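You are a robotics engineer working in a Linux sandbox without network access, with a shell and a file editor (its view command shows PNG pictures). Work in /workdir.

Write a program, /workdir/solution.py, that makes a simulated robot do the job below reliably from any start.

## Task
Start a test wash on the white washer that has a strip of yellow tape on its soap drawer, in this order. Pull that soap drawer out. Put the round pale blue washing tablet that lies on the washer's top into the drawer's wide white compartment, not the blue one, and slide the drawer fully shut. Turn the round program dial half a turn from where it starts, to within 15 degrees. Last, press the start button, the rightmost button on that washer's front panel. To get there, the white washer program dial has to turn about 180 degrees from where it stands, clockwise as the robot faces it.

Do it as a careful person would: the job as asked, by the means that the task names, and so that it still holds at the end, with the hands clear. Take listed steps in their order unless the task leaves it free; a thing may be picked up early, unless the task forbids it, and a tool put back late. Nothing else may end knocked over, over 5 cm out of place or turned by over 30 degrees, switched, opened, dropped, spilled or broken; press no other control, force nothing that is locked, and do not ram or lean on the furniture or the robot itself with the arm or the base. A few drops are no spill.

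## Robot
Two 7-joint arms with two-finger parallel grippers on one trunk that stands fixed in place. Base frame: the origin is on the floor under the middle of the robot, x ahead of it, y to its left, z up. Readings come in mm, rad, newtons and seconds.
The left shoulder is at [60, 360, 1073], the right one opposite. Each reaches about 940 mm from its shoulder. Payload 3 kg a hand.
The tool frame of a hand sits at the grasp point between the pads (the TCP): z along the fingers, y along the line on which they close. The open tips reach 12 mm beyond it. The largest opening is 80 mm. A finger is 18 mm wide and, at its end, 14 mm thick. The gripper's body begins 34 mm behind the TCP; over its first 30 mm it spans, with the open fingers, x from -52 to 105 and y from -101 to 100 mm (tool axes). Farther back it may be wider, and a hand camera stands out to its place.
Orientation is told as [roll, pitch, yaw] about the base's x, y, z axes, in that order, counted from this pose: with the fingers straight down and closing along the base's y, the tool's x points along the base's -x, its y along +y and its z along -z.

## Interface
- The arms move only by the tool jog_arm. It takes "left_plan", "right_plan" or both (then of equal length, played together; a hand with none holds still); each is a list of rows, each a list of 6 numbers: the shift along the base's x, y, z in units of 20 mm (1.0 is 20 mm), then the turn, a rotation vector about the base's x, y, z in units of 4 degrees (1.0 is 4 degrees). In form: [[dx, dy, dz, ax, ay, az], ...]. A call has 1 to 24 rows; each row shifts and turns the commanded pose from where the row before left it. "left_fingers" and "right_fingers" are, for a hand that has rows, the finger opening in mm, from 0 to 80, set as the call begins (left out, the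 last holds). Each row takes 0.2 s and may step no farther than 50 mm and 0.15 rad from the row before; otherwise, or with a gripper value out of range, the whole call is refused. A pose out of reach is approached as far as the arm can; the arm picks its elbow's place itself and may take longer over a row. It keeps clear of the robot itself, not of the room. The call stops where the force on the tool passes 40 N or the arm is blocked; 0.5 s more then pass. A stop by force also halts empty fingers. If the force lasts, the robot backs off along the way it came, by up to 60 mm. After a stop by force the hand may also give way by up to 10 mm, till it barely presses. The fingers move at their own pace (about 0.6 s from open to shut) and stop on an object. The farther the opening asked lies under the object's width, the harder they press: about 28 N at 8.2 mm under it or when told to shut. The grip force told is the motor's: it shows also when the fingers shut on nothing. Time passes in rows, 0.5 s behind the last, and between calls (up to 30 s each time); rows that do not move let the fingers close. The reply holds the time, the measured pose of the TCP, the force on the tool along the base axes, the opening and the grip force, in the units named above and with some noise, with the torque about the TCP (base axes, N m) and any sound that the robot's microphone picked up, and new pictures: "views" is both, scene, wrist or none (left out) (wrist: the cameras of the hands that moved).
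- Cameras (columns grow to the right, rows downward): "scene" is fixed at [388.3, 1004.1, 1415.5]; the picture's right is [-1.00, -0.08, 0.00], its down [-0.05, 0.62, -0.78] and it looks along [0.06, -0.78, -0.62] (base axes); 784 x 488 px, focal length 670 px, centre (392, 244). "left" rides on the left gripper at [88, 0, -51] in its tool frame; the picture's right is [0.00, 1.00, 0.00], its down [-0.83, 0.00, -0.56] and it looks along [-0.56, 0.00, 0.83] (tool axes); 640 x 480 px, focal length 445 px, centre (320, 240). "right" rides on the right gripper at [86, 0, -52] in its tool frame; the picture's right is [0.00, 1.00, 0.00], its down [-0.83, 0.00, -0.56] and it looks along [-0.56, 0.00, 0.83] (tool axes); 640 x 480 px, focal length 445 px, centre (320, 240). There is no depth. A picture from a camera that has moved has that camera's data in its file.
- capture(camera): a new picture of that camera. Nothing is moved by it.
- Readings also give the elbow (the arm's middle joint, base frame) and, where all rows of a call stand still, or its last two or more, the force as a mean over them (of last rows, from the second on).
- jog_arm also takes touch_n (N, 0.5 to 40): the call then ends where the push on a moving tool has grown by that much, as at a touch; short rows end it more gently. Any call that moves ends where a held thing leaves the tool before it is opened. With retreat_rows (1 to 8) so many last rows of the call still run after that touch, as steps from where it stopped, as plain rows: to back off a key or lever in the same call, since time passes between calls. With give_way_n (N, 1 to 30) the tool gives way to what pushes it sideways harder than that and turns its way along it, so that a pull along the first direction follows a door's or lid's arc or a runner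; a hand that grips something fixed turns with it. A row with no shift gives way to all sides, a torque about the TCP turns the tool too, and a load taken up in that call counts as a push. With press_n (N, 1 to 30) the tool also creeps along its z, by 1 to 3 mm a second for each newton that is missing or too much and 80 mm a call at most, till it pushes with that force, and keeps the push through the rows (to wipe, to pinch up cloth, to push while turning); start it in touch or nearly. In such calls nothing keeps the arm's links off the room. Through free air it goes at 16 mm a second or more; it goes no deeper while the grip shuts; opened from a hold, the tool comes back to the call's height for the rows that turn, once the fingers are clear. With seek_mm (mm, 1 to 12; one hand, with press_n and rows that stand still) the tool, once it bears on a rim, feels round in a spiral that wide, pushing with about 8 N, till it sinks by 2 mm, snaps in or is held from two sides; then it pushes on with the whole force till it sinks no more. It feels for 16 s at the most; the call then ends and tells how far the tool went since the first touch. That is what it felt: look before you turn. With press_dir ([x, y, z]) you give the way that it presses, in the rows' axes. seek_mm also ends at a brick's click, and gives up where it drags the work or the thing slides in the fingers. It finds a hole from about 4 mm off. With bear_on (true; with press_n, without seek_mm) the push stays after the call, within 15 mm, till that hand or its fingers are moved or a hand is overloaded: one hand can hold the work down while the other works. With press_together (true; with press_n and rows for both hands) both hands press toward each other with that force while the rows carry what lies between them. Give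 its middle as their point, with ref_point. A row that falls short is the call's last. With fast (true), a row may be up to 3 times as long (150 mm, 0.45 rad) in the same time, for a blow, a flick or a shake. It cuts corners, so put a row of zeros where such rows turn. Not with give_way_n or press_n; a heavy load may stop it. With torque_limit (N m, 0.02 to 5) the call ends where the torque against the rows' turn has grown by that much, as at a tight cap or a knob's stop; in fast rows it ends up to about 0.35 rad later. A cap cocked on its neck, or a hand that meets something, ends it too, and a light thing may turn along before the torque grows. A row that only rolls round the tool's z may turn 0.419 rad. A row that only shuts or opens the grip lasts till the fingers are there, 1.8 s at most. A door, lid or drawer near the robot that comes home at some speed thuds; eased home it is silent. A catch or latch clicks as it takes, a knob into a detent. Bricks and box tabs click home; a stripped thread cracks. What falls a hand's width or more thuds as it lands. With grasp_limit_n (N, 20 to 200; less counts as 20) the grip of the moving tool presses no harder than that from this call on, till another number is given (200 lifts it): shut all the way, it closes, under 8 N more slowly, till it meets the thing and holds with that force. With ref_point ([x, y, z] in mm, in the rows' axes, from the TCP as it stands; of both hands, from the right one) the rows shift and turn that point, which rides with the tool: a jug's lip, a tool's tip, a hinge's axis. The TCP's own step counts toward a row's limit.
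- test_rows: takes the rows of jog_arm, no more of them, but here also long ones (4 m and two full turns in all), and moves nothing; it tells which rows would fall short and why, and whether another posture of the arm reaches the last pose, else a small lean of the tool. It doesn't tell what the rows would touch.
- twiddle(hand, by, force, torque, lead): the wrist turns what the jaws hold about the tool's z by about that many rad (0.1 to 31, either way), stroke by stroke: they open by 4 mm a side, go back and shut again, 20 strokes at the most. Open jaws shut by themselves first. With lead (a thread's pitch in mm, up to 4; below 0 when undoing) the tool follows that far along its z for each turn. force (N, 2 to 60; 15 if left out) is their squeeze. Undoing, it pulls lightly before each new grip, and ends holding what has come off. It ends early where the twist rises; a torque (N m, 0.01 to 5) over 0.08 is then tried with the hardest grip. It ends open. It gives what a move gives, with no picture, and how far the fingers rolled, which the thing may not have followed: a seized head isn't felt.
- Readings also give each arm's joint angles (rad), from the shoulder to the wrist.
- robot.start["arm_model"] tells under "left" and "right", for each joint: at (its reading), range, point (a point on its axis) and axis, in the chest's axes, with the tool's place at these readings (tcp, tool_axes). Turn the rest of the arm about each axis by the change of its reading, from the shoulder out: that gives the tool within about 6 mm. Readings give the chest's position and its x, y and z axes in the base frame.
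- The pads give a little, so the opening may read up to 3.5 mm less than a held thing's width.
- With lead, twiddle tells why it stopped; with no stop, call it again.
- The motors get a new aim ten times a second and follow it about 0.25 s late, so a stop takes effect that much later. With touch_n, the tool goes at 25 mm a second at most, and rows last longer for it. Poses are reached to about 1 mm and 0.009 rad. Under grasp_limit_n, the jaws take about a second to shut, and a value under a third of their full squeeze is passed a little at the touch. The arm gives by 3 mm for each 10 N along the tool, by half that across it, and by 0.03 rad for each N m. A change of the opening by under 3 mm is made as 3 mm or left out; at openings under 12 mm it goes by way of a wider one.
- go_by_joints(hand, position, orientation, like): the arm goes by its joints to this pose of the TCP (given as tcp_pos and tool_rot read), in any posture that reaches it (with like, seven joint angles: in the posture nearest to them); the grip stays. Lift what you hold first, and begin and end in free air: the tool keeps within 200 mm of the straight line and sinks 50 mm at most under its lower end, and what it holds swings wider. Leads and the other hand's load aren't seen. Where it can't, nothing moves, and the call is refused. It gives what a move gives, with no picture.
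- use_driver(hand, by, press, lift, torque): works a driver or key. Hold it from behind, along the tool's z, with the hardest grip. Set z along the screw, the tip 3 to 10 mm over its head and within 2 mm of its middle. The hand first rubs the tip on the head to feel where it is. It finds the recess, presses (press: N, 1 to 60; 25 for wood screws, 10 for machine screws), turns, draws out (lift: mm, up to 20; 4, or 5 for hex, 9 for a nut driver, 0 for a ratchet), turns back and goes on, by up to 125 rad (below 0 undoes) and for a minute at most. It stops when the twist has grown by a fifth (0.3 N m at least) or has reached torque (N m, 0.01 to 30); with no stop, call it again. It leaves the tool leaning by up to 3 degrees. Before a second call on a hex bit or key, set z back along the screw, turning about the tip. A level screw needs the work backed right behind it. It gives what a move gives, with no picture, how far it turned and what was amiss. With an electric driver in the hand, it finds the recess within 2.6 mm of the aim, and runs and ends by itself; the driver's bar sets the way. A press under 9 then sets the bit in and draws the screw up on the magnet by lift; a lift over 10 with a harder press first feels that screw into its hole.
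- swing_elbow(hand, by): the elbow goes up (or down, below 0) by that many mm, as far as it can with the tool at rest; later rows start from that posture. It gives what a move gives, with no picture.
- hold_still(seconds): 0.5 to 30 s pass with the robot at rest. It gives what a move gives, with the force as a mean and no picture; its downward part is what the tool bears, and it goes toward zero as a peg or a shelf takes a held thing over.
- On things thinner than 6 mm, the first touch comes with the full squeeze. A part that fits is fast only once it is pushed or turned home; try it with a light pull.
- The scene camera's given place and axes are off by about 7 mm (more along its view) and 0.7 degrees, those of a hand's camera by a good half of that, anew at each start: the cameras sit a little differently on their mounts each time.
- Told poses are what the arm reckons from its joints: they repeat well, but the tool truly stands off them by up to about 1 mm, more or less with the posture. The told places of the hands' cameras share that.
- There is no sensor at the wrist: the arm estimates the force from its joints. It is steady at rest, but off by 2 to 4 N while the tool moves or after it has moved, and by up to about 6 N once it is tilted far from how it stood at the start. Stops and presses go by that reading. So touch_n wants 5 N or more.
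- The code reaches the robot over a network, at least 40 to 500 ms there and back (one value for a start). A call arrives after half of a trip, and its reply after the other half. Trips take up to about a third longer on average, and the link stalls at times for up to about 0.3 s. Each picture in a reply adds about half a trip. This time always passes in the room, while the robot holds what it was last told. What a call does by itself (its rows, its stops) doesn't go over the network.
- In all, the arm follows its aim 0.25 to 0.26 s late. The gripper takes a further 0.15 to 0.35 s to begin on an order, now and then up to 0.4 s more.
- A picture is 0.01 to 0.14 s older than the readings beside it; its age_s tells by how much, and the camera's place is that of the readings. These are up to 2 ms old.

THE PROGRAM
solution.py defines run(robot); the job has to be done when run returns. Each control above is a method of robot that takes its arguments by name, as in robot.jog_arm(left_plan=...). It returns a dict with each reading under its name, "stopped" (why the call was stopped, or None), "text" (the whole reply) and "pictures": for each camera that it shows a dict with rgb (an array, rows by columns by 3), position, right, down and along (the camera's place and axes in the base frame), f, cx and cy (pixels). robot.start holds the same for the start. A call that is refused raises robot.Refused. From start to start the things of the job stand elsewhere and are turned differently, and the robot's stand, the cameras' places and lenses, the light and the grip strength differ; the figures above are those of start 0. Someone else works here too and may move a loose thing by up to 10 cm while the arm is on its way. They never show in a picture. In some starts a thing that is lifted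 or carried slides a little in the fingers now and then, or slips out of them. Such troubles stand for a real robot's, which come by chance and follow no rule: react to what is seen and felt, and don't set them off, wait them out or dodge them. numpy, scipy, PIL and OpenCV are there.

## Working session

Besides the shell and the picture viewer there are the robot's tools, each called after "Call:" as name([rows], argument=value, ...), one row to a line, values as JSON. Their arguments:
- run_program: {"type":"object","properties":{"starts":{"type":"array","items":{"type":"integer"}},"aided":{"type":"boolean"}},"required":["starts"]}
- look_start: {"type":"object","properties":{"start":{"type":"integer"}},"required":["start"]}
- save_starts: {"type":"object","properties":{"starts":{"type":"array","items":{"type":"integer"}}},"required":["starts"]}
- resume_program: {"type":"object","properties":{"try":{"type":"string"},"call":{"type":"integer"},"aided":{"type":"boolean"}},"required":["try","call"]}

Start 0 reads:
clock: 0.0
left_tcp_pos: [361.1, 406.7, 1049.1]
left_tool_rot: [0.0, -0.003, -0.002]
left_wrist_force: [0.0, 0.0, 0.0]
left_moment: [0.0, 0.0, 0.0]
left_finger_gap: 79.9
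left_gripper_force: 0.0
left_joint angles: [0.079, -0.801, -0.225, 2.817, -0.18, 1.115, -0.002]
left_elbow: [-109.0, 392.0, 1351.0]
right_tcp_pos: [407.9, 47.7, 1080.9]
right_tool_rot: [0.0, 0.0, 0.0]
right_wrist_force: [0.0, 0.0, 0.0]
right_moment: [0.0, 0.0, 0.0]
right_finger_gap: 79.9
right_gripper_force: 0.0
right_joint angles: [0.775, -0.042, 0.089, 2.093, 0.005, 1.091, 0.862]
right_elbow: [104.0, -306.9, 1391.9]
chest position: [-0.0, -0.1, 1073.0]
chest axes: [[1.0, -0.0002, 0.0], [0.0002, 1.0, 0.0], [0.0, 0.0, 1.0]]
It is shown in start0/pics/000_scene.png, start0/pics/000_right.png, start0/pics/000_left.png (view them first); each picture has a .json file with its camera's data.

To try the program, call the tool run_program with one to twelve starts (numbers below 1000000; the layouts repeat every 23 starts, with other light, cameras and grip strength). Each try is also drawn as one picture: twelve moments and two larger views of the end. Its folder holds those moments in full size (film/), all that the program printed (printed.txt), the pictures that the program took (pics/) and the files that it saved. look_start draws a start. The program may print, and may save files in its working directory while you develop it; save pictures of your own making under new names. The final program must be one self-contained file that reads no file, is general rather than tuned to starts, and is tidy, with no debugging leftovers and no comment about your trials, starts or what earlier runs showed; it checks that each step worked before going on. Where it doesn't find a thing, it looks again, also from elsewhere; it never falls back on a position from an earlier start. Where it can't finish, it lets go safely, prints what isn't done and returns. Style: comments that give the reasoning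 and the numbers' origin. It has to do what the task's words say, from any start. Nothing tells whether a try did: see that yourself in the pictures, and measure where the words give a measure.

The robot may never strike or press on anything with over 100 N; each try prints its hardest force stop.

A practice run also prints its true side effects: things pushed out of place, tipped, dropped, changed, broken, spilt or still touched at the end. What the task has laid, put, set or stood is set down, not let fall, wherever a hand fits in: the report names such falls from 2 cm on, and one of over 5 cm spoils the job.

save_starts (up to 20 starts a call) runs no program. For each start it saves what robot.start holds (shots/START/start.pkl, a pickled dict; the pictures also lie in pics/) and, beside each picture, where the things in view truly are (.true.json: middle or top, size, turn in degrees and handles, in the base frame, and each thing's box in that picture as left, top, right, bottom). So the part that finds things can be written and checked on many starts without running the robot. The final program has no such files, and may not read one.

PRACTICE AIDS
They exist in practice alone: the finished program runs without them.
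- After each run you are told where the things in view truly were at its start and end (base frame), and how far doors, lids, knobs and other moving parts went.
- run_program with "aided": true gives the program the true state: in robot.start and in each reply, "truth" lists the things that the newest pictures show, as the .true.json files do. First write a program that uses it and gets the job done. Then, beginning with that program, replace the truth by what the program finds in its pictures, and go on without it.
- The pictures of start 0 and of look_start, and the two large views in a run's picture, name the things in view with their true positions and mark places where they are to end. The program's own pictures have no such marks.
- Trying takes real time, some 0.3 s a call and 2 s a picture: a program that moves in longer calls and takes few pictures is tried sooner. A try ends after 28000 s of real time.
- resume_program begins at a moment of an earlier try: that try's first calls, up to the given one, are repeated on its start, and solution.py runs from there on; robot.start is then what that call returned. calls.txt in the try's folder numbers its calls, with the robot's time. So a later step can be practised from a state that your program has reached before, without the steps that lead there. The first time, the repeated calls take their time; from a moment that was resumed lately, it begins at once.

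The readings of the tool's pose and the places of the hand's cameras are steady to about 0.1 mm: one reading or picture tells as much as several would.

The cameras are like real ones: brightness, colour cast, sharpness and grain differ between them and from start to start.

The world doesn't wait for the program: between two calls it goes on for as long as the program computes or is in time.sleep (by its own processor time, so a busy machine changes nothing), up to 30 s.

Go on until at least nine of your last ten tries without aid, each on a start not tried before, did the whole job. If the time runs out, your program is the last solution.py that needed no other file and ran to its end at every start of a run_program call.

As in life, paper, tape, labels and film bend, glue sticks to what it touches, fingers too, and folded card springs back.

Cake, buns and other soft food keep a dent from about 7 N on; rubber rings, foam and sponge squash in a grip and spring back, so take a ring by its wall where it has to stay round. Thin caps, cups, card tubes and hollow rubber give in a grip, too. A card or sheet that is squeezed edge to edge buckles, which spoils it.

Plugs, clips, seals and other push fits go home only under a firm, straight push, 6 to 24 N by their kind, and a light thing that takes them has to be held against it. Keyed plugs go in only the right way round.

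```bash
cd /workdir; ls -laR . | head -60; for f in start0/pics/*.json; do echo $f; cat $f; echo; done; nproc; free -g; python3 --version
```

```text
.:
total 16
drwxr-xr-x  4 agent agent 4096 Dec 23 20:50 .
drwxr-xr-x 22 root  root  4096 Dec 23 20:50 ..
drwxr-xr-x  2 agent agent 4096 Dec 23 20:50 pics
drwxr-xr-x  3 agent agent 4096 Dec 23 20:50 start0

./pics:
total 8
drwxr-xr-x 2 agent agent 4096 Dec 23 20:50 .
drwxr-xr-x 4 agent agent 4096 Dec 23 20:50 ..

./start0:
total 12
drwxr-xr-x 3 agent agent 4096 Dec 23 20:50 .
drwxr-xr-x 4 agent agent 4096 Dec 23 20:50 ..
drwxr-xr-x 2 agent agent 4096 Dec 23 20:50 pics

./start0/pics:
total 1184
drwxr-xr-x 2 agent agent   4096 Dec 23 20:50 .
drwxr-xr-x 3 agent agent   4096 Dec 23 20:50 ..
-rw-r--r-- 1 agent agent    195 Jan  1  1970 000_left.json
-rw-r--r-- 1 agent agent 323639 Jan  1  1970 000_left.png
-rw-r--r-- 1 agent agent    193 Jan  1  1970 000_right.json
-rw-r--r-- 1 agent agent 387917 Jan  1  1970 000_right.png
-rw-r--r-- 1 agent agent    198 Jan  1  1970 000_scene.json
-rw-r--r-- 1 agent agent 473406 Jan  1  1970 000_scene.png
start0/pics/000_left.json
{"position": [272.9, 406.9, 1099.6], "right": [0.0022, 1.0, -0.0003], "down": [0.8247, -0.0016, 0.5656], "along": [0.5656, -0.0015, -0.8247], "f": 445.2, "cx": 320.0, "cy": 240.0, "age_s": 0.033}
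start0/pics/000_right.json
{"position": [321.9, 48.0, 1132.5], "right": [0.0009, 1.0, 0.0002], "down": [0.8265, -0.0008, 0.5628], "along": [0.5628, -0.0004, -0.8265], "f": 445.2, "cx": 320.0, "cy": 240.0, "age_s": 0.036}
start0/pics/000_scene.json
{"position": [388.3, 1004.1, 1415.5], "right": [-0.9969, -0.0783, 0.0], "down": [-0.0486, 0.6187, -0.7841], "along": [0.0614, -0.7817, -0.6207], "f": 670.4, "cx": 392.0, "cy": 244.0, "age_s": 0.111}
2
               total        used        free      shared  buff/cache   available
Mem:               3           0           3           0           0           3
Swap:              0           0           0
Python 3.13.15
```

View /workdir/start0/pics/000_scene.png

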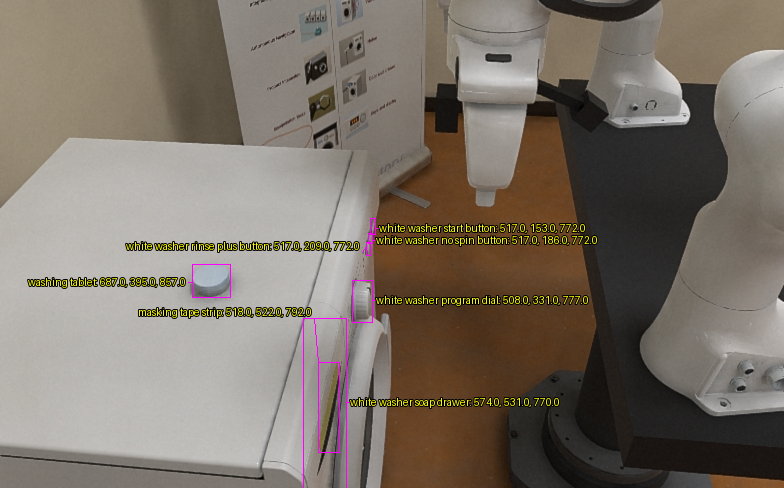

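View /workdir/start0/pics/000_right.png

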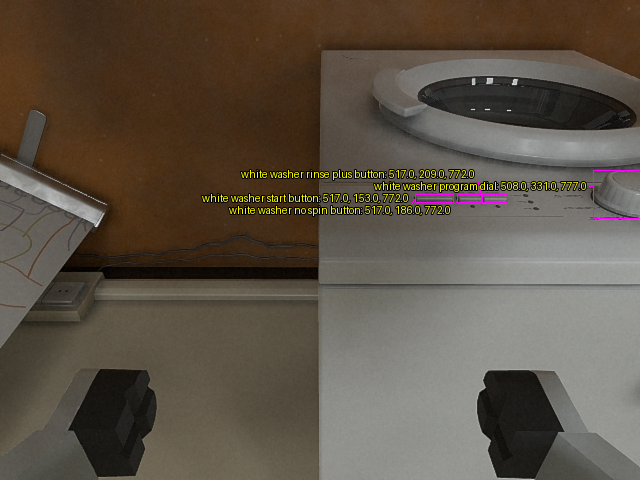

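View /workdir/start0/pics/000_left.png

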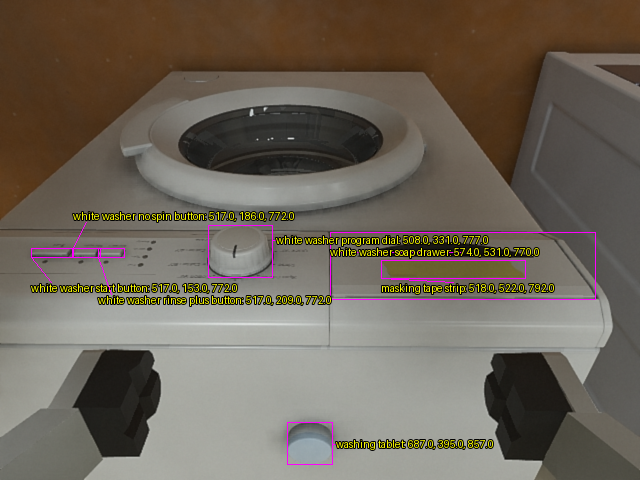

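Call:
save_starts(starts=[0,1,2,3,4,5,6,7,8,9,10,11])

```text
shots/0: start.pkl, pics/000_scene.true.json, pics/000_right.true.json, pics/000_left.true.json
shots/1: start.pkl, pics/000_scene.true.json, pics/000_right.true.json, pics/000_left.true.json
shots/2: start.pkl, pics/000_scene.true.json, pics/000_right.true.json, pics/000_left.true.json
shots/3: start.pkl, pics/000_scene.true.json, pics/000_right.true.json, pics/000_left.true.json
shots/4: start.pkl, pics/000_scene.true.json, pics/000_right.true.json, pics/000_left.true.json
shots/5: start.pkl, pics/000_scene.true.json, pics/000_right.true.json, pics/000_left.true.json
shots/6: start.pkl, pics/000_scene.true.json, pics/000_right.true.json, pics/000_left.true.json
shots/7: start.pkl, pics/000_scene.true.json, pics/000_right.true.json, pics/000_left.true.json
shots/8: start.pkl, pics/000_scene.true.json, pics/000_right.true.json, pics/000_left.true.json
shots/9: start.pkl, pics/000_scene.true.json, pics/000_right.true.json, pics/000_left.true.json
shots/10: start.pkl, pics/000_scene.true.json, pics/000_right.true.json, pics/000_left.true.json
shots/11: start.pkl, pics/000_scene.true.json, pics/000_right.true.json, pics/000_left.true.json
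```

Call:
look_start(start=1)

```text
clock: 0.0
left_tcp_pos: [366.8, 497.3, 1100.7]
left_tool_rot: [0.0, 0.003, -0.002]
left_wrist_force: [0.0, 0.0, 0.0]
left_moment: [0.0, 0.0, 0.0]
left_finger_gap: 80.0
left_gripper_force: 0.1
left_joint angles: [-0.407, -0.696, -0.012, 2.634, -0.009, 1.208, -0.414]
left_elbow: [-69.2, 305.9, 1368.0]
right_tcp_pos: [476.8, 83.6, 1057.7]
right_tool_rot: [0.0, 0.002, 0.001]
right_wrist_force: [0.0, 0.0, 0.0]
right_moment: [0.0, 0.0, 0.0]
right_finger_gap: 80.0
right_gripper_force: 0.1
right_joint angles: [0.728, 0.195, 0.094, 1.852, -0.021, 1.098, 0.829]
right_elbow: [161.1, -260.1, 1367.0]
chest position: [-0.0, 0.0, 1073.1]
chest axes: [[1.0, -0.0002, 0.0], [0.0002, 1.0, 0.0], [0.0, 0.0, 1.0]]
pictures: runs/002_start1/pics/000_scene.png, runs/002_start1/pics/000_right.png, runs/002_start1/pics/000_left.png
```

```bash
cd /workdir; for c in scene left right; do echo $c; cat shots/0/pics/000_$c.true.json; echo; done; python3 -c "
import pickle,pprint
d=pickle.load(open('shots/0/start.pkl','rb'))
for k,v in d.items():
    if k=='pictures':
        for c,p in v.items(): print(c,{a:(b if a!='rgb' else b.shape) for a,b in p.items()})
    else: print(k); pprint.pprint(v,width=200)
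"
```

```text
scene
{"time_s": 0.0, "things": [{"name": "white washer soap drawer", "centre": [574.0, 531.0, 770.0], "handles": [[519.0, 521.0, 778.0]], "moves": "slides", "axis": [-1.0, 0.0, 0.0], "now": 0.0, "shut_open": [0.0, 170.0], "box": [303, 318, 346, 488]}, {"name": "washing tablet", "centre": [687.0, 395.0, 857.0], "size": [44.0, 44.0, 18.0], "yaw": -90.0, "tilt": 0, "foot_top_z": [848.0, 866.0], "box": [192, 264, 230, 297]}, {"name": "white washer program dial", "centre": [508.0, 331.0, 777.0], "handles": [[505.0, 331.0, 777.0]], "moves": "turns", "axis": [1.0, 0.0, 0.0], "pivot": [519.0, 331.0, 777.0], "now": 0.0, "shut_open": [0.0, 324.0], "box": [352, 280, 372, 322]}, {"name": "white washer start button", "centre": [517.0, 153.0, 772.0], "handles": [[515.0, 153.0, 772.0]], "moves": "slides", "axis": [1.0, 0.0, 0.0], "now": -0.0, "shut_open": [0.0, 2.0], "box": [370, 218, 375, 234]}, {"name": "masking tape strip", "centre": [518.0, 522.0, 792.0], "size": [118.0, 25.0, 1.0], "yaw": -90.0, "tilt": 90, "foot_top_z": [780.0, 805.0], "box": [318, 362, 339, 452]}, {"name": "white washer no spin button", "centre": [517.0, 186.0, 772.0], "handles": [[515.0, 186.0, 772.0]], "moves": "slides", "axis": [1.0, 0.0, 0.0], "now": -0.0, "shut_open": [0.0, 2.0], "box": [368, 233, 372, 243]}, {"name": "white washer rinse plus button", "centre": [517.0, 209.0, 772.0], "handles": [[515.0, 209.0, 772.0]], "moves": "slides", "axis": [1.0, 0.0, 0.0], "now": -0.0, "shut_open": [0.0, 2.0], "box": [366, 242, 370, 255]}]}
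left
{"time_s": 0.0, "things": [{"name": "white washer soap drawer", "centre": [574.0, 531.0, 770.0], "handles": [[519.0, 521.0, 778.0]], "moves": "slides", "axis": [-1.0, 0.0, 0.0], "now": 0.0, "shut_open": [0.0, 170.0], "box": [330, 232, 595, 299]}, {"name": "washing tablet", "centre": [687.0, 395.0, 857.0], "size": [44.0, 44.0, 18.0], "yaw": -90.0, "tilt": 0, "foot_top_z": [848.0, 866.0], "box": [287, 422, 332, 464]}, {"name": "white washer program dial", "centre": [508.0, 331.0, 777.0], "handles": [[505.0, 331.0, 777.0]], "moves": "turns", "axis": [1.0, 0.0, 0.0], "pivot": [519.0, 331.0, 777.0], "now": 0.0, "shut_open": [0.0, 324.0], "box": [208, 225, 272, 277]}, {"name": "white washer start button", "centre": [517.0, 153.0, 772.0], "handles": [[515.0, 153.0, 772.0]], "moves": "slides", "axis": [1.0, 0.0, 0.0], "now": -0.0, "shut_open": [0.0, 2.0], "box": [31, 248, 72, 257]}, {"name": "masking tape strip", "centre": [518.0, 522.0, 792.0], "size": [118.0, 25.0, 1.0], "yaw": -90.0, "tilt": 90, "foot_top_z": [780.0, 805.0], "box": [381, 260, 525, 278]}, {"name": "white washer no spin button", "centre": [517.0, 186.0, 772.0], "handles": [[515.0, 186.0, 772.0]], "moves": "slides", "axis": [1.0, 0.0, 0.0], "now": -0.0, "shut_open": [0.0, 2.0], "box": [73, 248, 100, 257]}, {"name": "white washer rinse plus button", "centre": [517.0, 209.0, 772.0], "handles": [[515.0, 209.0, 772.0]], "moves": "slides", "axis": [1.0, 0.0, 0.0], "now": -0.0, "shut_open": [0.0, 2.0], "box": [98, 248, 124, 257]}]}
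right
{"time_s": 0.0, "things": [{"name": "white washer soap drawer", "centre": [574.0, 531.0, 770.0], "handles": [[519.0, 521.0, 778.0]], "moves": "slides", "axis": [-1.0, 0.0, 0.0], "now": 0.0, "shut_open": [0.0, 170.0]}, {"name": "washing tablet", "centre": [687.0, 395.0, 857.0], "size": [44.0, 44.0, 18.0], "yaw": -90.0, "tilt": 0, "foot_top_z": [848.0, 866.0]}, {"name": "white washer program dial", "centre": [508.0, 331.0, 777.0], "handles": [[505.0, 331.0, 777.0]], "moves": "turns", "axis": [1.0, 0.0, 0.0], "pivot": [519.0, 331.0, 777.0], "now": 0.0, "shut_open": [0.0, 324.0], "box": [593, 170, 640, 218]}, {"name": "white washer start button", "centre": [517.0, 153.0, 772.0], "handles": [[515.0, 153.0, 772.0]], "moves": "slides", "axis": [1.0, 0.0, 0.0], "now": -0.0, "shut_open": [0.0, 2.0], "box": [415, 194, 453, 202]}, {"name": "masking tape strip", "centre": [518.0, 522.0, 792.0], "size": [118.0, 25.0, 1.0], "yaw": -90.0, "tilt": 90, "foot_top_z": [780.0, 805.0]}, {"name": "white washer no spin button", "centre": [517.0, 186.0, 772.0], "handles": [[515.0, 186.0, 772.0]], "moves": "slides", "axis": [1.0, 0.0, 0.0], "now": -0.0, "shut_open": [0.0, 2.0], "box": [457, 194, 482, 202]}, {"name": "white washer rinse plus button", "centre": [517.0, 209.0, 772.0], "handles": [[515.0, 209.0, 772.0]], "moves": "slides", "axis": [1.0, 0.0, 0.0], "now": -0.0, "shut_open": [0.0, 2.0], "box": [481, 194, 507, 202]}]}
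stopped
None
text
('clock: 0.0\n'
 'left_tcp_pos: [361.1, 406.7, 1049.1]\n'
 'left_tool_rot: [0.0, -0.003, -0.002]\n'
 'left_wrist_force: [0.0, 0.0, 0.0]\n'
 'left_moment: [0.0, 0.0, 0.0]\n'
 'left_finger_gap: 79.9\n'
 'left_gripper_force: 0.0\n'
 'left_joint angles: [0.079, -0.801, -0.225, 2.817, -0.18, 1.115, -0.002]\n'
 'left_elbow: [-109.0, 392.0, 1351.0]\n'
 'right_tcp_pos: [407.9, 47.7, 1080.9]\n'
 'right_tool_rot: [0.0, 0.0, 0.0]\n'
 'right_wrist_force: [0.0, 0.0, 0.0]\n'
 'right_moment: [0.0, 0.0, 0.0]\n'
 'right_finger_gap: 79.9\n'
 'right_gripper_force: 0.0\n'
 'right_joint angles: [0.775, -0.042, 0.089, 2.093, 0.005, 1.091, 0.862]\n'
 'right_elbow: [104.0, -306.9, 1391.9]\n'
 'chest position: [-0.0, -0.1, 1073.0]\n'
 'chest axes: [[1.0, -0.0002, 0.0], [0.0002, 1.0, 0.0], [0.0, 0.0, 1.0]]')
clock
0.0
left_tcp_pos
[361.1, 406.7, 1049.1]
left_tool_rot
[0.0, -0.003, -0.002]
left_wrist_force
[0.0, 0.0, 0.0]
left_moment
[0.0, 0.0, 0.0]
left_finger_gap
79.9
left_gripper_force
0.0
left_joint angles
[0.079, -0.801, -0.225, 2.817, -0.18, 1.115, -0.002]
left_elbow
[-109.0, 392.0, 1351.0]
right_tcp_pos
[407.9, 47.7, 1080.9]
right_tool_rot
[0.0, 0.0, 0.0]
right_wrist_force
[0.0, 0.0, 0.0]
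right_moment
[0.0, 0.0, 0.0]
right_finger_gap
79.9
right_gripper_force
0.0
right_joint angles
[0.775, -0.042, 0.089, 2.093, 0.005, 1.091, 0.862]
right_elbow
[104.0, -306.9, 1391.9]
chest position
[-0.0, -0.1, 1073.0]
chest axes
[[1.0, -0.0002, 0.0], [0.0002, 1.0, 0.0], [0.0, 0.0, 1.0]]
scene {'position': array([ 388.3, 1004.1, 1415.5]), 'right': array([-0.9969, -0.0783,  0.    ]), 'down': array([-0.0486,  0.6187, -0.7841]), 'along': array([ 0.0614, -0.7817, -0.6207]), 'f': 670.4, 'cx': 392.0, 'cy': 244.0, 'age_s': 0.111, 'rgb': (488, 784, 3)}
right {'position': array([ 321.9,   48. , 1132.5]), 'right': array([9.e-04, 1.e+00, 2.e-04]), 'down': array([ 8.265e-01, -8.000e-04,  5.628e-01]), 'along': array([ 5.628e-01, -4.000e-04, -8.265e-01]), 'f': 445.2, 'cx': 320.0, 'cy': 240.0, 'age_s': 0.036, 'rgb': (480, 640, 3)}
left {'position': array([ 272.9,  406.9, 1099.6]), 'right': array([ 2.2e-03,  1.0e+00, -3.0e-04]), 'down': array([ 0.8247, -0.0016,  0.5656]), 'along': array([ 0.5656, -0.0015, -0.8247]), 'f': 445.2, 'cx': 320.0, 'cy': 240.0, 'age_s': 0.033, 'rgb': (480, 640, 3)}
arm_model
{'left': {'at': [0.07906, -0.80023, -0.22567, 2.81714, -0.17994, 1.11474, -0.00192],
          'axis': [[0.0, 0.0, -1.0], [0.079, 0.9969, 0.0], [0.7153, -0.0567, -0.6965], [-0.0784, 0.9839, -0.1606], [-0.8994, -0.0003, 0.4371], [-0.0001, 1.0, 0.0005], [-0.0036, -0.0005, 1.0]],
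          'point': [[60.0, 360.0, 0.0], [60.0, 360.0, 0.0], [-166.0, 377.9, 220.1], [-108.8, 391.9, 277.8], [272.1, 406.7, 182.9], [272.1, 406.7, 182.9], [360.5, 406.8, 76.2]],
          'range': [[-2.86234, 2.86234], [-1.72788, 1.72788], [-2.86234, 2.86234], [0.10472, 3.03687], [-2.86234, 2.86234], [-0.57596, 3.12414], [-3.64774, 2.07694]],
          'slides': [False, False, False, False, False, False, False],
          'tcp': [360.8, 406.9, -23.8],
          'tool_axes': [[-1.0, 0.0019, -0.0036], [0.0019, 1.0, 0.0005], [0.0036, 0.0005, -1.0]]},
 'right': {'at': [0.77458, -0.04189, 0.08884, 2.09282, 0.00454, 1.08996, 0.86167],
           'axis': [[0.0, 0.0, 1.0], [-0.6994, 0.7148, 0.0], [-0.03, -0.0293, 0.9991], [-0.76, 0.6499, -0.0037], [0.5777, 0.673, -0.4619], [-0.7586, 0.6515, 0.0003], [0.0002, 0.0007, -1.0]],
           'point': [[60.0, -360.0, 0.0], [60.0, -360.0, 0.0], [50.5, -369.3, 315.7], [104.1, -306.6, 319.2], [350.5, -19.1, 215.0], [350.5, -19.1, 215.0], [407.8, 47.8, 108.0]],
           'range': [[-2.86234, 2.86234], [-1.72788, 1.72788], [-2.86234, 2.86234], [0.10472, 3.03687], [-2.86234, 2.86234], [-0.57596, 3.12414], [-3.64774, 2.07694]],
           'slides': [False, False, False, False, False, False, False],
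           'tcp': [407.9, 47.8, 8.0],
           'tool_axes': [[-1.0, 0.0004, -0.0002], [0.0004, 1.0, 0.0007], [0.0002, 0.0007, -1.0]]}}
```

Call:
save_starts(starts=[12,13,14,15,16,17,18,19,20,21,22])

```text
shots/12: start.pkl, pics/000_scene.true.json, pics/000_right.true.json, pics/000_left.true.json
shots/13: start.pkl, pics/000_scene.true.json, pics/000_right.true.json, pics/000_left.true.json
shots/14: start.pkl, pics/000_scene.true.json, pics/000_right.true.json, pics/000_left.true.json
shots/15: start.pkl, pics/000_scene.true.json, pics/000_right.true.json, pics/000_left.true.json
shots/16: start.pkl, pics/000_scene.true.json, pics/000_right.true.json, pics/000_left.true.json
shots/17: start.pkl, pics/000_scene.true.json, pics/000_right.true.json, pics/000_left.true.json
shots/18: start.pkl, pics/000_scene.true.json, pics/000_right.true.json, pics/000_left.true.json
shots/19: start.pkl, pics/000_scene.true.json, pics/000_right.true.json, pics/000_left.true.json
shots/20: start.pkl, pics/000_scene.true.json, pics/000_right.true.json, pics/000_left.true.json
shots/21: start.pkl, pics/000_scene.true.json, pics/000_right.true.json, pics/000_left.true.json
shots/22: start.pkl, pics/000_scene.true.json, pics/000_right.true.json, pics/000_left.true.json
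```

```bash
cd /workdir; cat > summ.py <<'E'
import pickle,json,numpy as np
from PIL import Image
for s in range(23):
    d=pickle.load(open(f'shots/{s}/start.pkl','rb'))
    T={}
    for c in ('scene','left','right'):
        for t in json.load(open(f'shots/{s}/pics/000_{c}.true.json'))['things']: T[t['name']]=t
    g=lambda n:T.get(n,{})
    print(s,'L',d['left_tcp_pos'],'R',d['right_tcp_pos'],'drw',g('white washer soap drawer').get('handles'),g('white washer soap drawer').get('axis'),'tab',g('washing tablet').get('centre'),g('washing tablet').get('size'),'dial',g('white washer program dial').get('pivot'),g('white washer program dial').get('now'),'btn',g('white washer start button').get('centre'),'tape',g('masking tape strip').get('centre'),g('masking tape strip').get('size'),g('masking tape strip').get('yaw'), len(T), d['pictures']['scene']['position'])
for c,(w,h) in (('scene',(392,244)),('left',(320,240)),('right',(320,240))):
    im=Image.new('RGB',(w*5,h*5))
    for s in range(23):
        d=pickle.load(open(f'shots/{s}/start.pkl','rb'))
        im.paste(Image.fromarray(d['pictures'][c]['rgb']).resize((w,h)),((s%5)*w,(s//5)*h))
    im.save(f'pics/all_{c}.png')
E
python3 summ.py
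```

```text
0 L [361.1, 406.7, 1049.1] R [407.9, 47.7, 1080.9] drw [[519.0, 521.0, 778.0]] [-1.0, 0.0, 0.0] tab [687.0, 395.0, 857.0] [44.0, 44.0, 18.0] dial [519.0, 331.0, 777.0] 0.0 btn [517.0, 153.0, 772.0] tape [518.0, 522.0, 792.0] [118.0, 25.0, 1.0] -90.0 7 [ 388.3 1004.1 1415.5]
1 L [366.8, 497.3, 1100.7] R [476.8, 83.6, 1057.7] drw [[519.0, 521.0, 778.0]] [-1.0, 0.0, 0.0] tab [687.0, 395.0, 857.0] [44.0, 44.0, 18.0] dial [519.0, 331.0, 777.0] 0.0 btn [517.0, 153.0, 772.0] tape [518.0, 522.0, 792.0] [118.0, 25.0, 1.0] -90.0 7 [-121.3  714.2 1415.6]
2 L [374.4, 453.5, 1104.4] R [332.3, 50.7, 1132.8] drw [[519.0, 521.0, 778.0]] [-1.0, 0.0, 0.0] tab [687.0, 395.0, 857.0] [44.0, 44.0, 18.0] dial [519.0, 331.0, 777.0] 0.0 btn [517.0, 153.0, 772.0] tape [518.0, 522.0, 792.0] [118.0, 25.0, 1.0] -90.0 7 [  91.6  793.8 1535.5]
3 L [352.0, 380.2, 1138.9] R [484.5, 16.7, 1087.8] drw [[519.0, 521.0, 778.0]] [-1.0, 0.0, 0.0] tab [687.0, 395.0, 857.0] [44.0, 44.0, 18.0] dial [519.0, 331.0, 777.0] 0.0 btn [517.0, 153.0, 772.0] tape [518.0, 522.0, 792.0] [118.0, 25.0, 1.0] -90.0 7 [  33.3  732.9 1544.4]
4 L [359.8, 471.7, 1072.9] R [476.6, 91.8, 1045.6] drw [[519.0, 521.0, 778.0]] [-1.0, 0.0, 0.0] tab [687.0, 395.0, 857.0] [44.0, 44.0, 18.0] dial [519.0, 331.0, 777.0] 0.0 btn [517.0, 153.0, 772.0] tape [518.0, 522.0, 792.0] [118.0, 25.0, 1.0] -90.0 7 [  59.8  834.3 1477.6]
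5 L [633.5, 117.9, 1140.6] R [479.5, -295.0, 1045.7] drw [[665.0, 2.0, 778.0]] [-0.71, 0.71, 0.0] tab [694.0, -206.0, 857.0] [44.0, 44.0, 18.0] dial [530.0, -133.0, 777.0] 0.0 btn [403.0, -257.0, 772.0] tape [665.0, 3.0, 792.0] [118.0, 25.0, 1.0] -135.0 7 [ 801.5  517.3 1412.5]
6 L [367.3, 477.4, 1127.5] R [405.7, 62.8, 1094.9] drw [[519.0, 521.0, 778.0]] [-1.0, 0.0, 0.0] tab [687.0, 395.0, 857.0] [44.0, 44.0, 18.0] dial [519.0, 331.0, 777.0] 0.0 btn [517.0, 153.0, 772.0] tape [518.0, 522.0, 792.0] [118.0, 25.0, 1.0] -90.0 7 [-125.2  929.9 1787.3]
7 L [311.5, 439.2, 1114.0] R [628.0, 27.0, 1089.6] drw [[519.0, 521.0, 778.0]] [-1.0, 0.0, 0.0] tab [687.0, 395.0, 857.0] [44.0, 44.0, 18.0] dial [519.0, 331.0, 777.0] 0.0 btn [517.0, 153.0, 772.0] tape [518.0, 522.0, 792.0] [118.0, 25.0, 1.0] -90.0 7 [ 573.3 1063.7 1860. ]
8 L [355.7, 440.3, 1144.9] R [579.7, 42.8, 1060.9] drw [[519.0, 521.0, 778.0]] [-1.0, 0.0, 0.0] tab [687.0, 395.0, 857.0] [44.0, 44.0, 18.0] dial [519.0, 331.0, 777.0] 0.0 btn [517.0, 153.0, 772.0] tape [518.0, 522.0, 792.0] [118.0, 25.0, 1.0] -90.0 7 [ 117.7  755.8 1579.5]
9 L [417.0, 557.0, 1146.8] R [404.7, 70.3, 1107.7] drw [[519.0, 521.0, 778.0]] [-1.0, 0.0, 0.0] tab [687.0, 395.0, 857.0] [44.0, 44.0, 18.0] dial [519.0, 331.0, 777.0] 0.0 btn [517.0, 153.0, 772.0] tape [518.0, 522.0, 792.0] [118.0, 25.0, 1.0] -90.0 7 [ -23.1 1482.8 1912.1]
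10 L [399.3, 565.9, 1084.6] R [548.6, 105.3, 1105.8] drw [[519.0, 521.0, 778.0]] [-1.0, 0.0, 0.0] tab [687.0, 395.0, 857.0] [44.0, 44.0, 18.0] dial [519.0, 331.0, 777.0] 0.0 btn [517.0, 153.0, 772.0] tape [518.0, 522.0, 792.0] [118.0, 25.0, 1.0] -90.0 7 [ 562.2 1131.3 1800.8]
11 L [453.8, 492.1, 1079.2] R [574.5, 31.7, 1090.8] drw [[519.0, 521.0, 778.0]] [-1.0, 0.0, 0.0] tab [687.0, 395.0, 857.0] [44.0, 44.0, 18.0] dial [519.0, 331.0, 777.0] 0.0 btn [517.0, 153.0, 772.0] tape [518.0, 522.0, 792.0] [118.0, 25.0, 1.0] -90.0 5 [-482.2 1258.1 1822. ]
12 L [409.1, 507.9, 1107.2] R [407.6, 48.9, 1062.5] drw [[519.0, 521.0, 778.0]] [-1.0, 0.0, 0.0] tab [687.0, 395.0, 857.0] [44.0, 44.0, 18.0] dial [519.0, 331.0, 777.0] 0.0 btn [517.0, 153.0, 772.0] tape [518.0, 522.0, 792.0] [118.0, 25.0, 1.0] -90.0 7 [ 521.6  823.2 1608.6]
13 L [410.9, 515.8, 1129.6] R [485.2, 9.9, 1125.5] drw [[519.0, 521.0, 778.0]] [-1.0, 0.0, 0.0] tab [687.0, 395.0, 857.0] [44.0, 44.0, 18.0] dial [519.0, 331.0, 777.0] 0.0 btn [517.0, 153.0, 772.0] tape [518.0, 522.0, 792.0] [118.0, 25.0, 1.0] -90.0 7 [ 140.5  935.3 1416.5]
14 L [396.0, 539.7, 1086.0] R [408.4, 37.3, 1056.7] drw [[519.0, 521.0, 778.0]] [-1.0, 0.0, 0.0] tab [687.0, 395.0, 857.0] [44.0, 44.0, 18.0] dial [519.0, 331.0, 777.0] 0.0 btn [517.0, 153.0, 772.0] tape [518.0, 522.0, 792.0] [118.0, 25.0, 1.0] -90.0 7 [ 571.9 1129.5 1801.2]
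15 L [381.8, 413.0, 1142.9] R [476.9, 87.1, 1147.0] drw [[519.0, 521.0, 778.0]] [-1.0, 0.0, 0.0] tab [687.0, 395.0, 857.0] [44.0, 44.0, 18.0] dial [519.0, 331.0, 777.0] 0.0 btn [517.0, 153.0, 772.0] tape [518.0, 522.0, 792.0] [118.0, 25.0, 1.0] -90.0 7 [ 266.3 1025.7 1346.1]
16 L [389.1, 451.8, 1145.4] R [515.0, 31.0, 1069.2] drw [[519.0, 521.0, 778.0]] [-1.0, 0.0, 0.0] tab [687.0, 395.0, 857.0] [44.0, 44.0, 18.0] dial [519.0, 331.0, 777.0] 0.0 btn [517.0, 153.0, 772.0] tape [518.0, 522.0, 792.0] [118.0, 25.0, 1.0] -90.0 7 [-124.  1026.9 1706.5]
17 L [335.4, 469.0, 1112.2] R [552.6, 89.2, 1149.9] drw [[519.0, 521.0, 778.0]] [-1.0, 0.0, 0.0] tab [687.0, 395.0, 857.0] [44.0, 44.0, 18.0] dial [519.0, 331.0, 777.0] 0.0 btn [517.0, 153.0, 772.0] tape [518.0, 522.0, 792.0] [118.0, 25.0, 1.0] -90.0 7 [ 364.4 1003.5 1412.7]
18 L [373.4, 571.4, 1145.7] R [506.9, 92.7, 1114.7] drw [[519.0, 521.0, 778.0]] [-1.0, 0.0, 0.0] tab [687.0, 395.0, 857.0] [44.0, 44.0, 18.0] dial [519.0, 331.0, 777.0] 0.0 btn [517.0, 153.0, 772.0] tape [518.0, 522.0, 792.0] [118.0, 25.0, 1.0] -90.0 7 [ 495.1  898.2 1545.2]
19 L [344.0, 426.4, 1122.8] R [483.6, 37.5, 1146.0] drw [[519.0, 521.0, 778.0]] [-1.0, 0.0, 0.0] tab [687.0, 395.0, 857.0] [44.0, 44.0, 18.0] dial [519.0, 331.0, 777.0] 0.0 btn [517.0, 153.0, 772.0] tape [518.0, 522.0, 792.0] [118.0, 25.0, 1.0] -90.0 7 [ -60.3  928.9 1829. ]
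20 L [370.5, 546.3, 1147.7] R [597.4, 21.6, 1096.0] drw [[519.0, 521.0, 778.0]] [-1.0, 0.0, 0.0] tab [687.0, 395.0, 857.0] [44.0, 44.0, 18.0] dial [519.0, 331.0, 777.0] 0.0 btn [517.0, 153.0, 772.0] tape [518.0, 522.0, 792.0] [118.0, 25.0, 1.0] -90.0 6 [  57.1 1106.9 1740.7]
21 L [379.3, 473.3, 1085.6] R [628.0, 29.4, 1096.8] drw [[519.0, 521.0, 778.0]] [-1.0, 0.0, 0.0] tab [687.0, 395.0, 857.0] [44.0, 44.0, 18.0] dial [519.0, 331.0, 777.0] 0.0 btn [517.0, 153.0, 772.0] tape [518.0, 522.0, 792.0] [118.0, 25.0, 1.0] -90.0 7 [ 494.8 -420.9 1360. ]
22 L [415.6, 475.6, 1081.2] R [550.6, 23.6, 1129.7] drw [[519.0, 521.0, 778.0]] [-1.0, 0.0, 0.0] tab [687.0, 395.0, 857.0] [44.0, 44.0, 18.0] dial [519.0, 331.0, 777.0] 0.0 btn [517.0, 153.0, 772.0] tape [518.0, 522.0, 792.0] [118.0, 25.0, 1.0] -90.0 7 [  24.2 1426.4 1997.5]
```

View /workdir/pics/all_left.png

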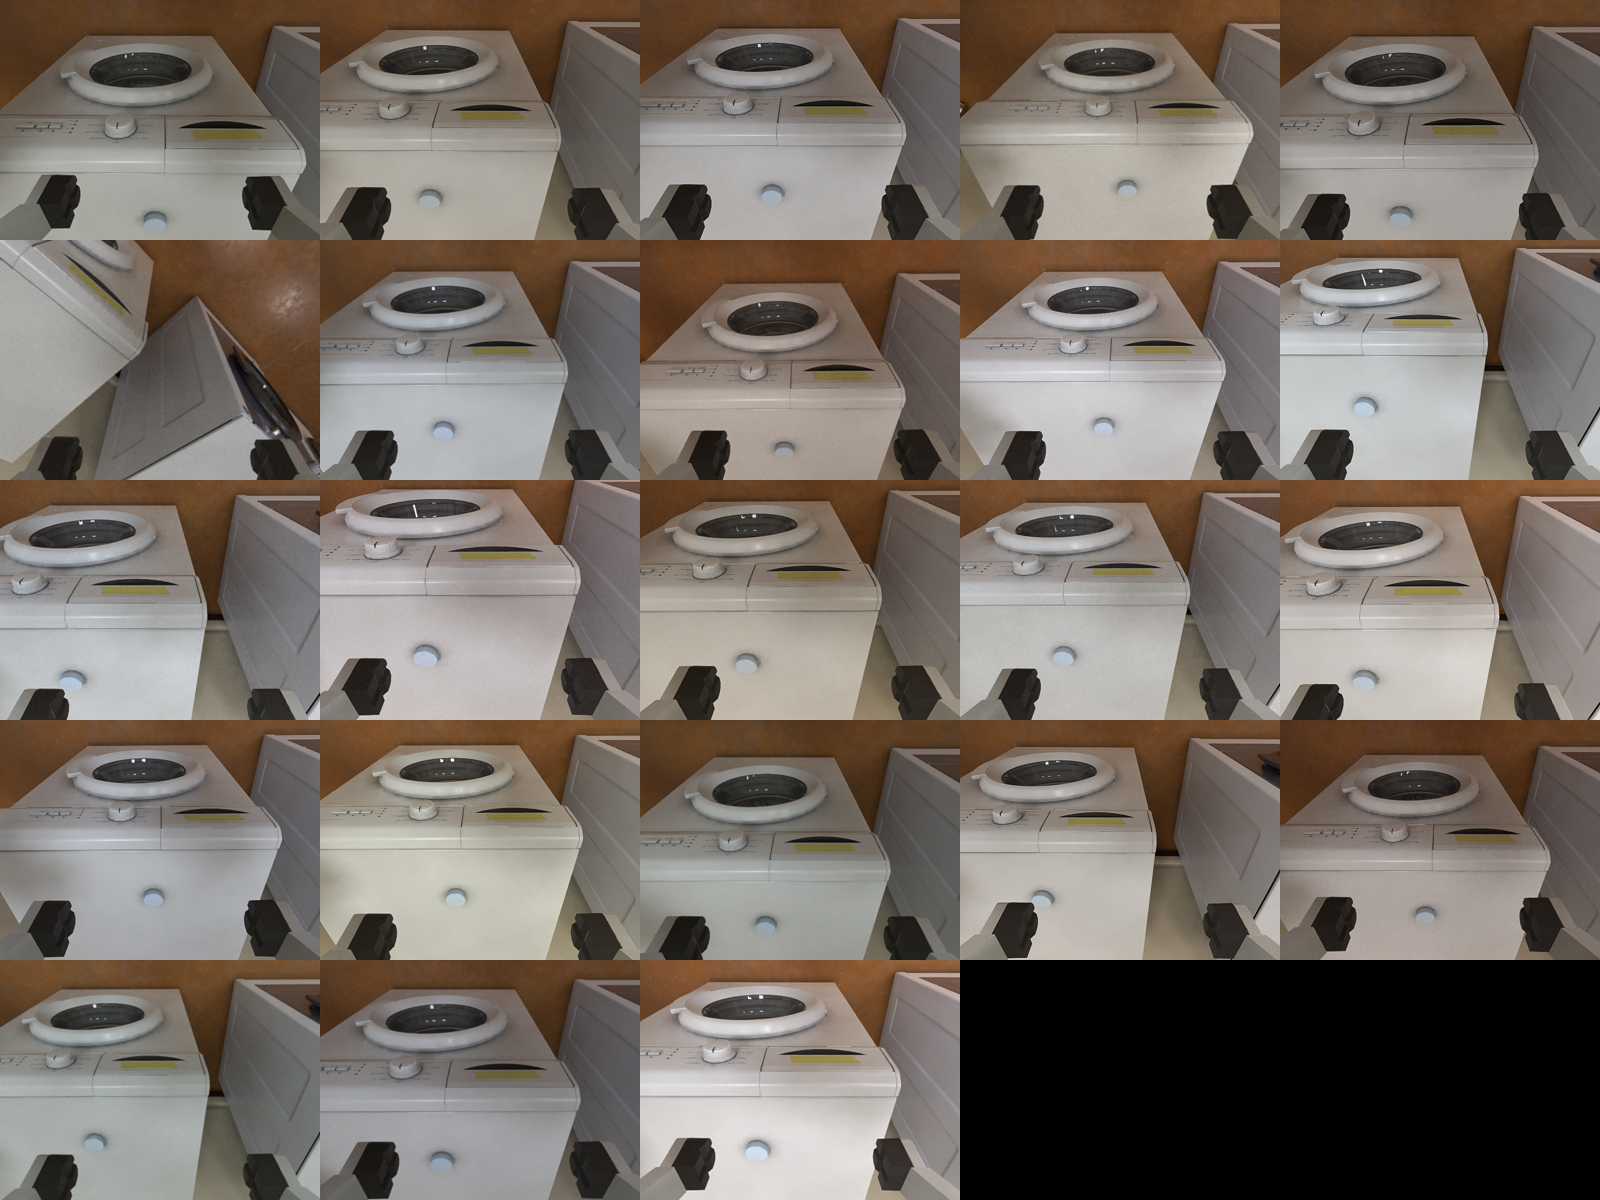

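View /workdir/pics/all_scene.png

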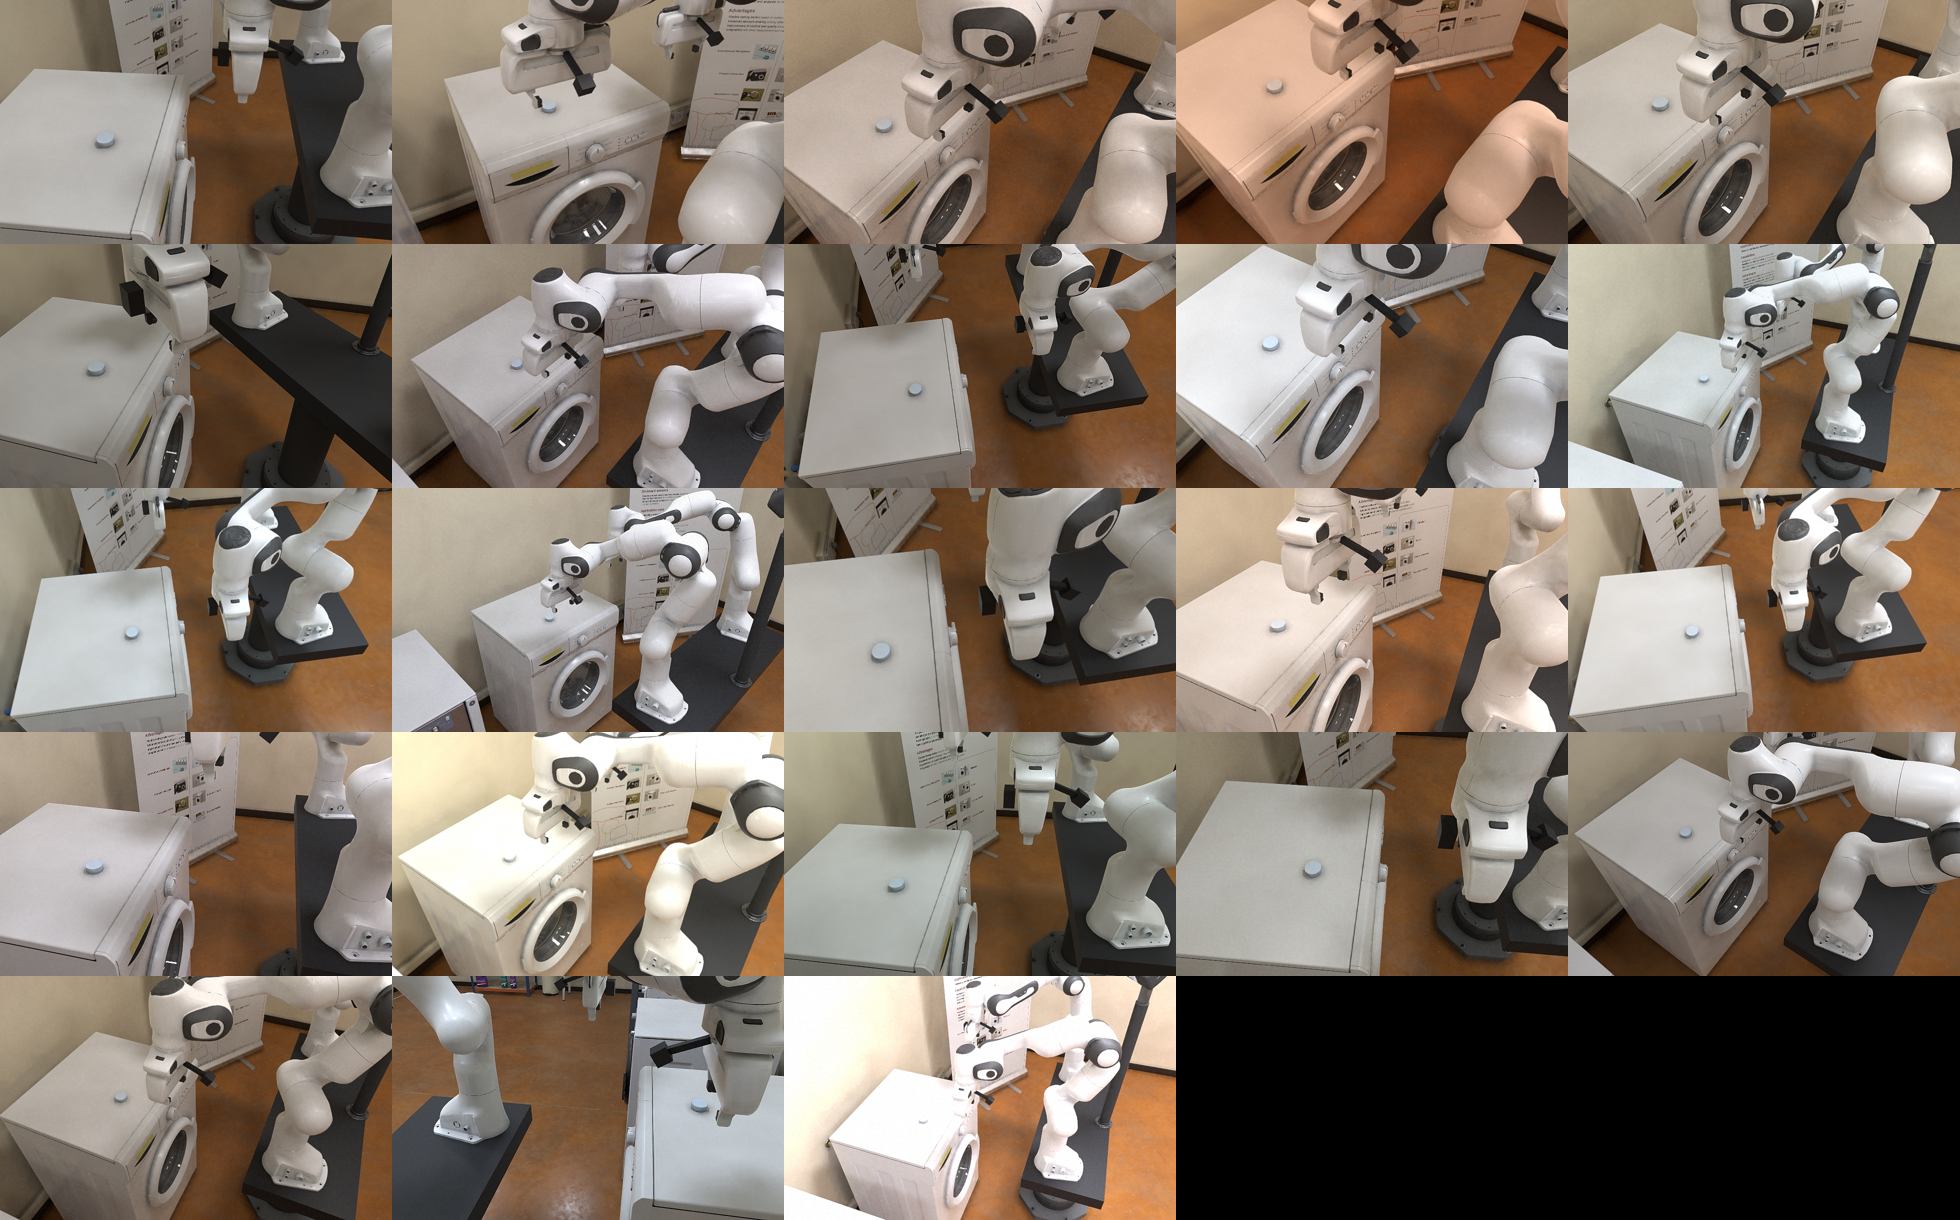

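```bash
cd /workdir; python3 -c "
import pickle
from PIL import Image
d=pickle.load(open('shots/5/start.pkl','rb'))
print(d['text'])
im=Image.new('RGB',(1424,968))
im.paste(Image.fromarray(d['pictures']['scene']['rgb']),(0,0))
im.paste(Image.fromarray(d['pictures']['left']['rgb']),(784,0))
im.paste(Image.fromarray(d['pictures']['right']['rgb']),(784,488))
d=pickle.load(open('shots/1/start.pkl','rb'))
im.paste(Image.fromarray(d['pictures']['scene']['rgb']).crop((180,240,572,480)).resize((784,480),Image.LANCZOS),(0,488))
im.save('pics/s5.png')
"; cat shots/5/pics/000_right.true.json
```

```text
clock: 0.0
left_tcp_pos: [633.5, 117.9, 1140.6]
left_tool_rot: [0.0, 0.0, 0.0]
left_wrist_force: [0.0, 0.0, 0.0]
left_moment: [0.0, 0.0, 0.0]
left_finger_gap: 80.0
left_gripper_force: 0.0
left_joint angles: [0.318, 0.197, 0.091, 1.635, -0.019, 1.311, 0.412]
left_elbow: [193.0, 308.0, 1367.1]
right_tcp_pos: [479.5, -295.0, 1045.7]
right_tool_rot: [0.0, 0.002, 0.002]
right_wrist_force: [0.0, 0.0, 0.0]
right_moment: [0.0, 0.0, 0.0]
right_finger_gap: 80.0
right_gripper_force: 0.1
right_joint angles: [0.068, -0.342, 0.082, 2.503, 0.033, 0.981, 0.126]
right_elbow: [31.0, -354.8, 1398.0]
chest position: [-0.0, 0.1, 1073.0]
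chest axes: [[1.0, 0.0002, 0.0], [-0.0002, 1.0, 0.0], [0.0, 0.0, 1.0]]
{"time_s": 0.0, "things": [{"name": "white washer soap drawer", "centre": [711.0, -29.0, 770.0], "handles": [[665.0, 2.0, 778.0]], "moves": "slides", "axis": [-0.71, 0.71, 0.0], "now": 0.0, "shut_open": [0.0, 170.0], "box": [604, 248, 640, 297]}, {"name": "washing tablet", "centre": [694.0, -206.0, 857.0], "size": [44.0, 44.0, 18.0], "yaw": -135.0, "tilt": 0, "foot_top_z": [848.0, 866.0], "box": [395, 355, 452, 406]}, {"name": "white washer program dial", "centre": [522.0, -125.0, 777.0], "handles": [[521.0, -123.0, 777.0]], "moves": "turns", "axis": [0.71, -0.71, 0.0], "pivot": [530.0, -133.0, 777.0], "now": 0.0, "shut_open": [0.0, 324.0], "box": [509, 112, 576, 184]}, {"name": "white washer start button", "centre": [403.0, -257.0, 772.0], "handles": [[402.0, -256.0, 772.0]], "moves": "slides", "axis": [0.71, -0.71, 0.0], "now": -0.0, "shut_open": [0.0, 2.0]}, {"name": "white washer no spin button", "centre": [426.0, -234.0, 772.0], "handles": [[425.0, -233.0, 772.0]], "moves": "slides", "axis": [0.71, -0.71, 0.0], "now": -0.0, "shut_open": [0.0, 2.0], "box": [414, 0, 424, 12]}, {"name": "white washer rinse plus button", "centre": [442.0, -217.0, 772.0], "handles": [[441.0, -216.0, 772.0]], "moves": "slides", "axis": [0.71, -0.71, 0.0], "now": -0.0, "shut_open": [0.0, 2.0], "box": [424, 13, 446, 40]}, {"name": "masking tape strip", "centre": [665.0, 3.0, 792.0], "size": [118.0, 25.0, 1.0], "yaw": -135.0, "tilt": 90, "foot_top_z": [780.0, 805.0]}]}
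```

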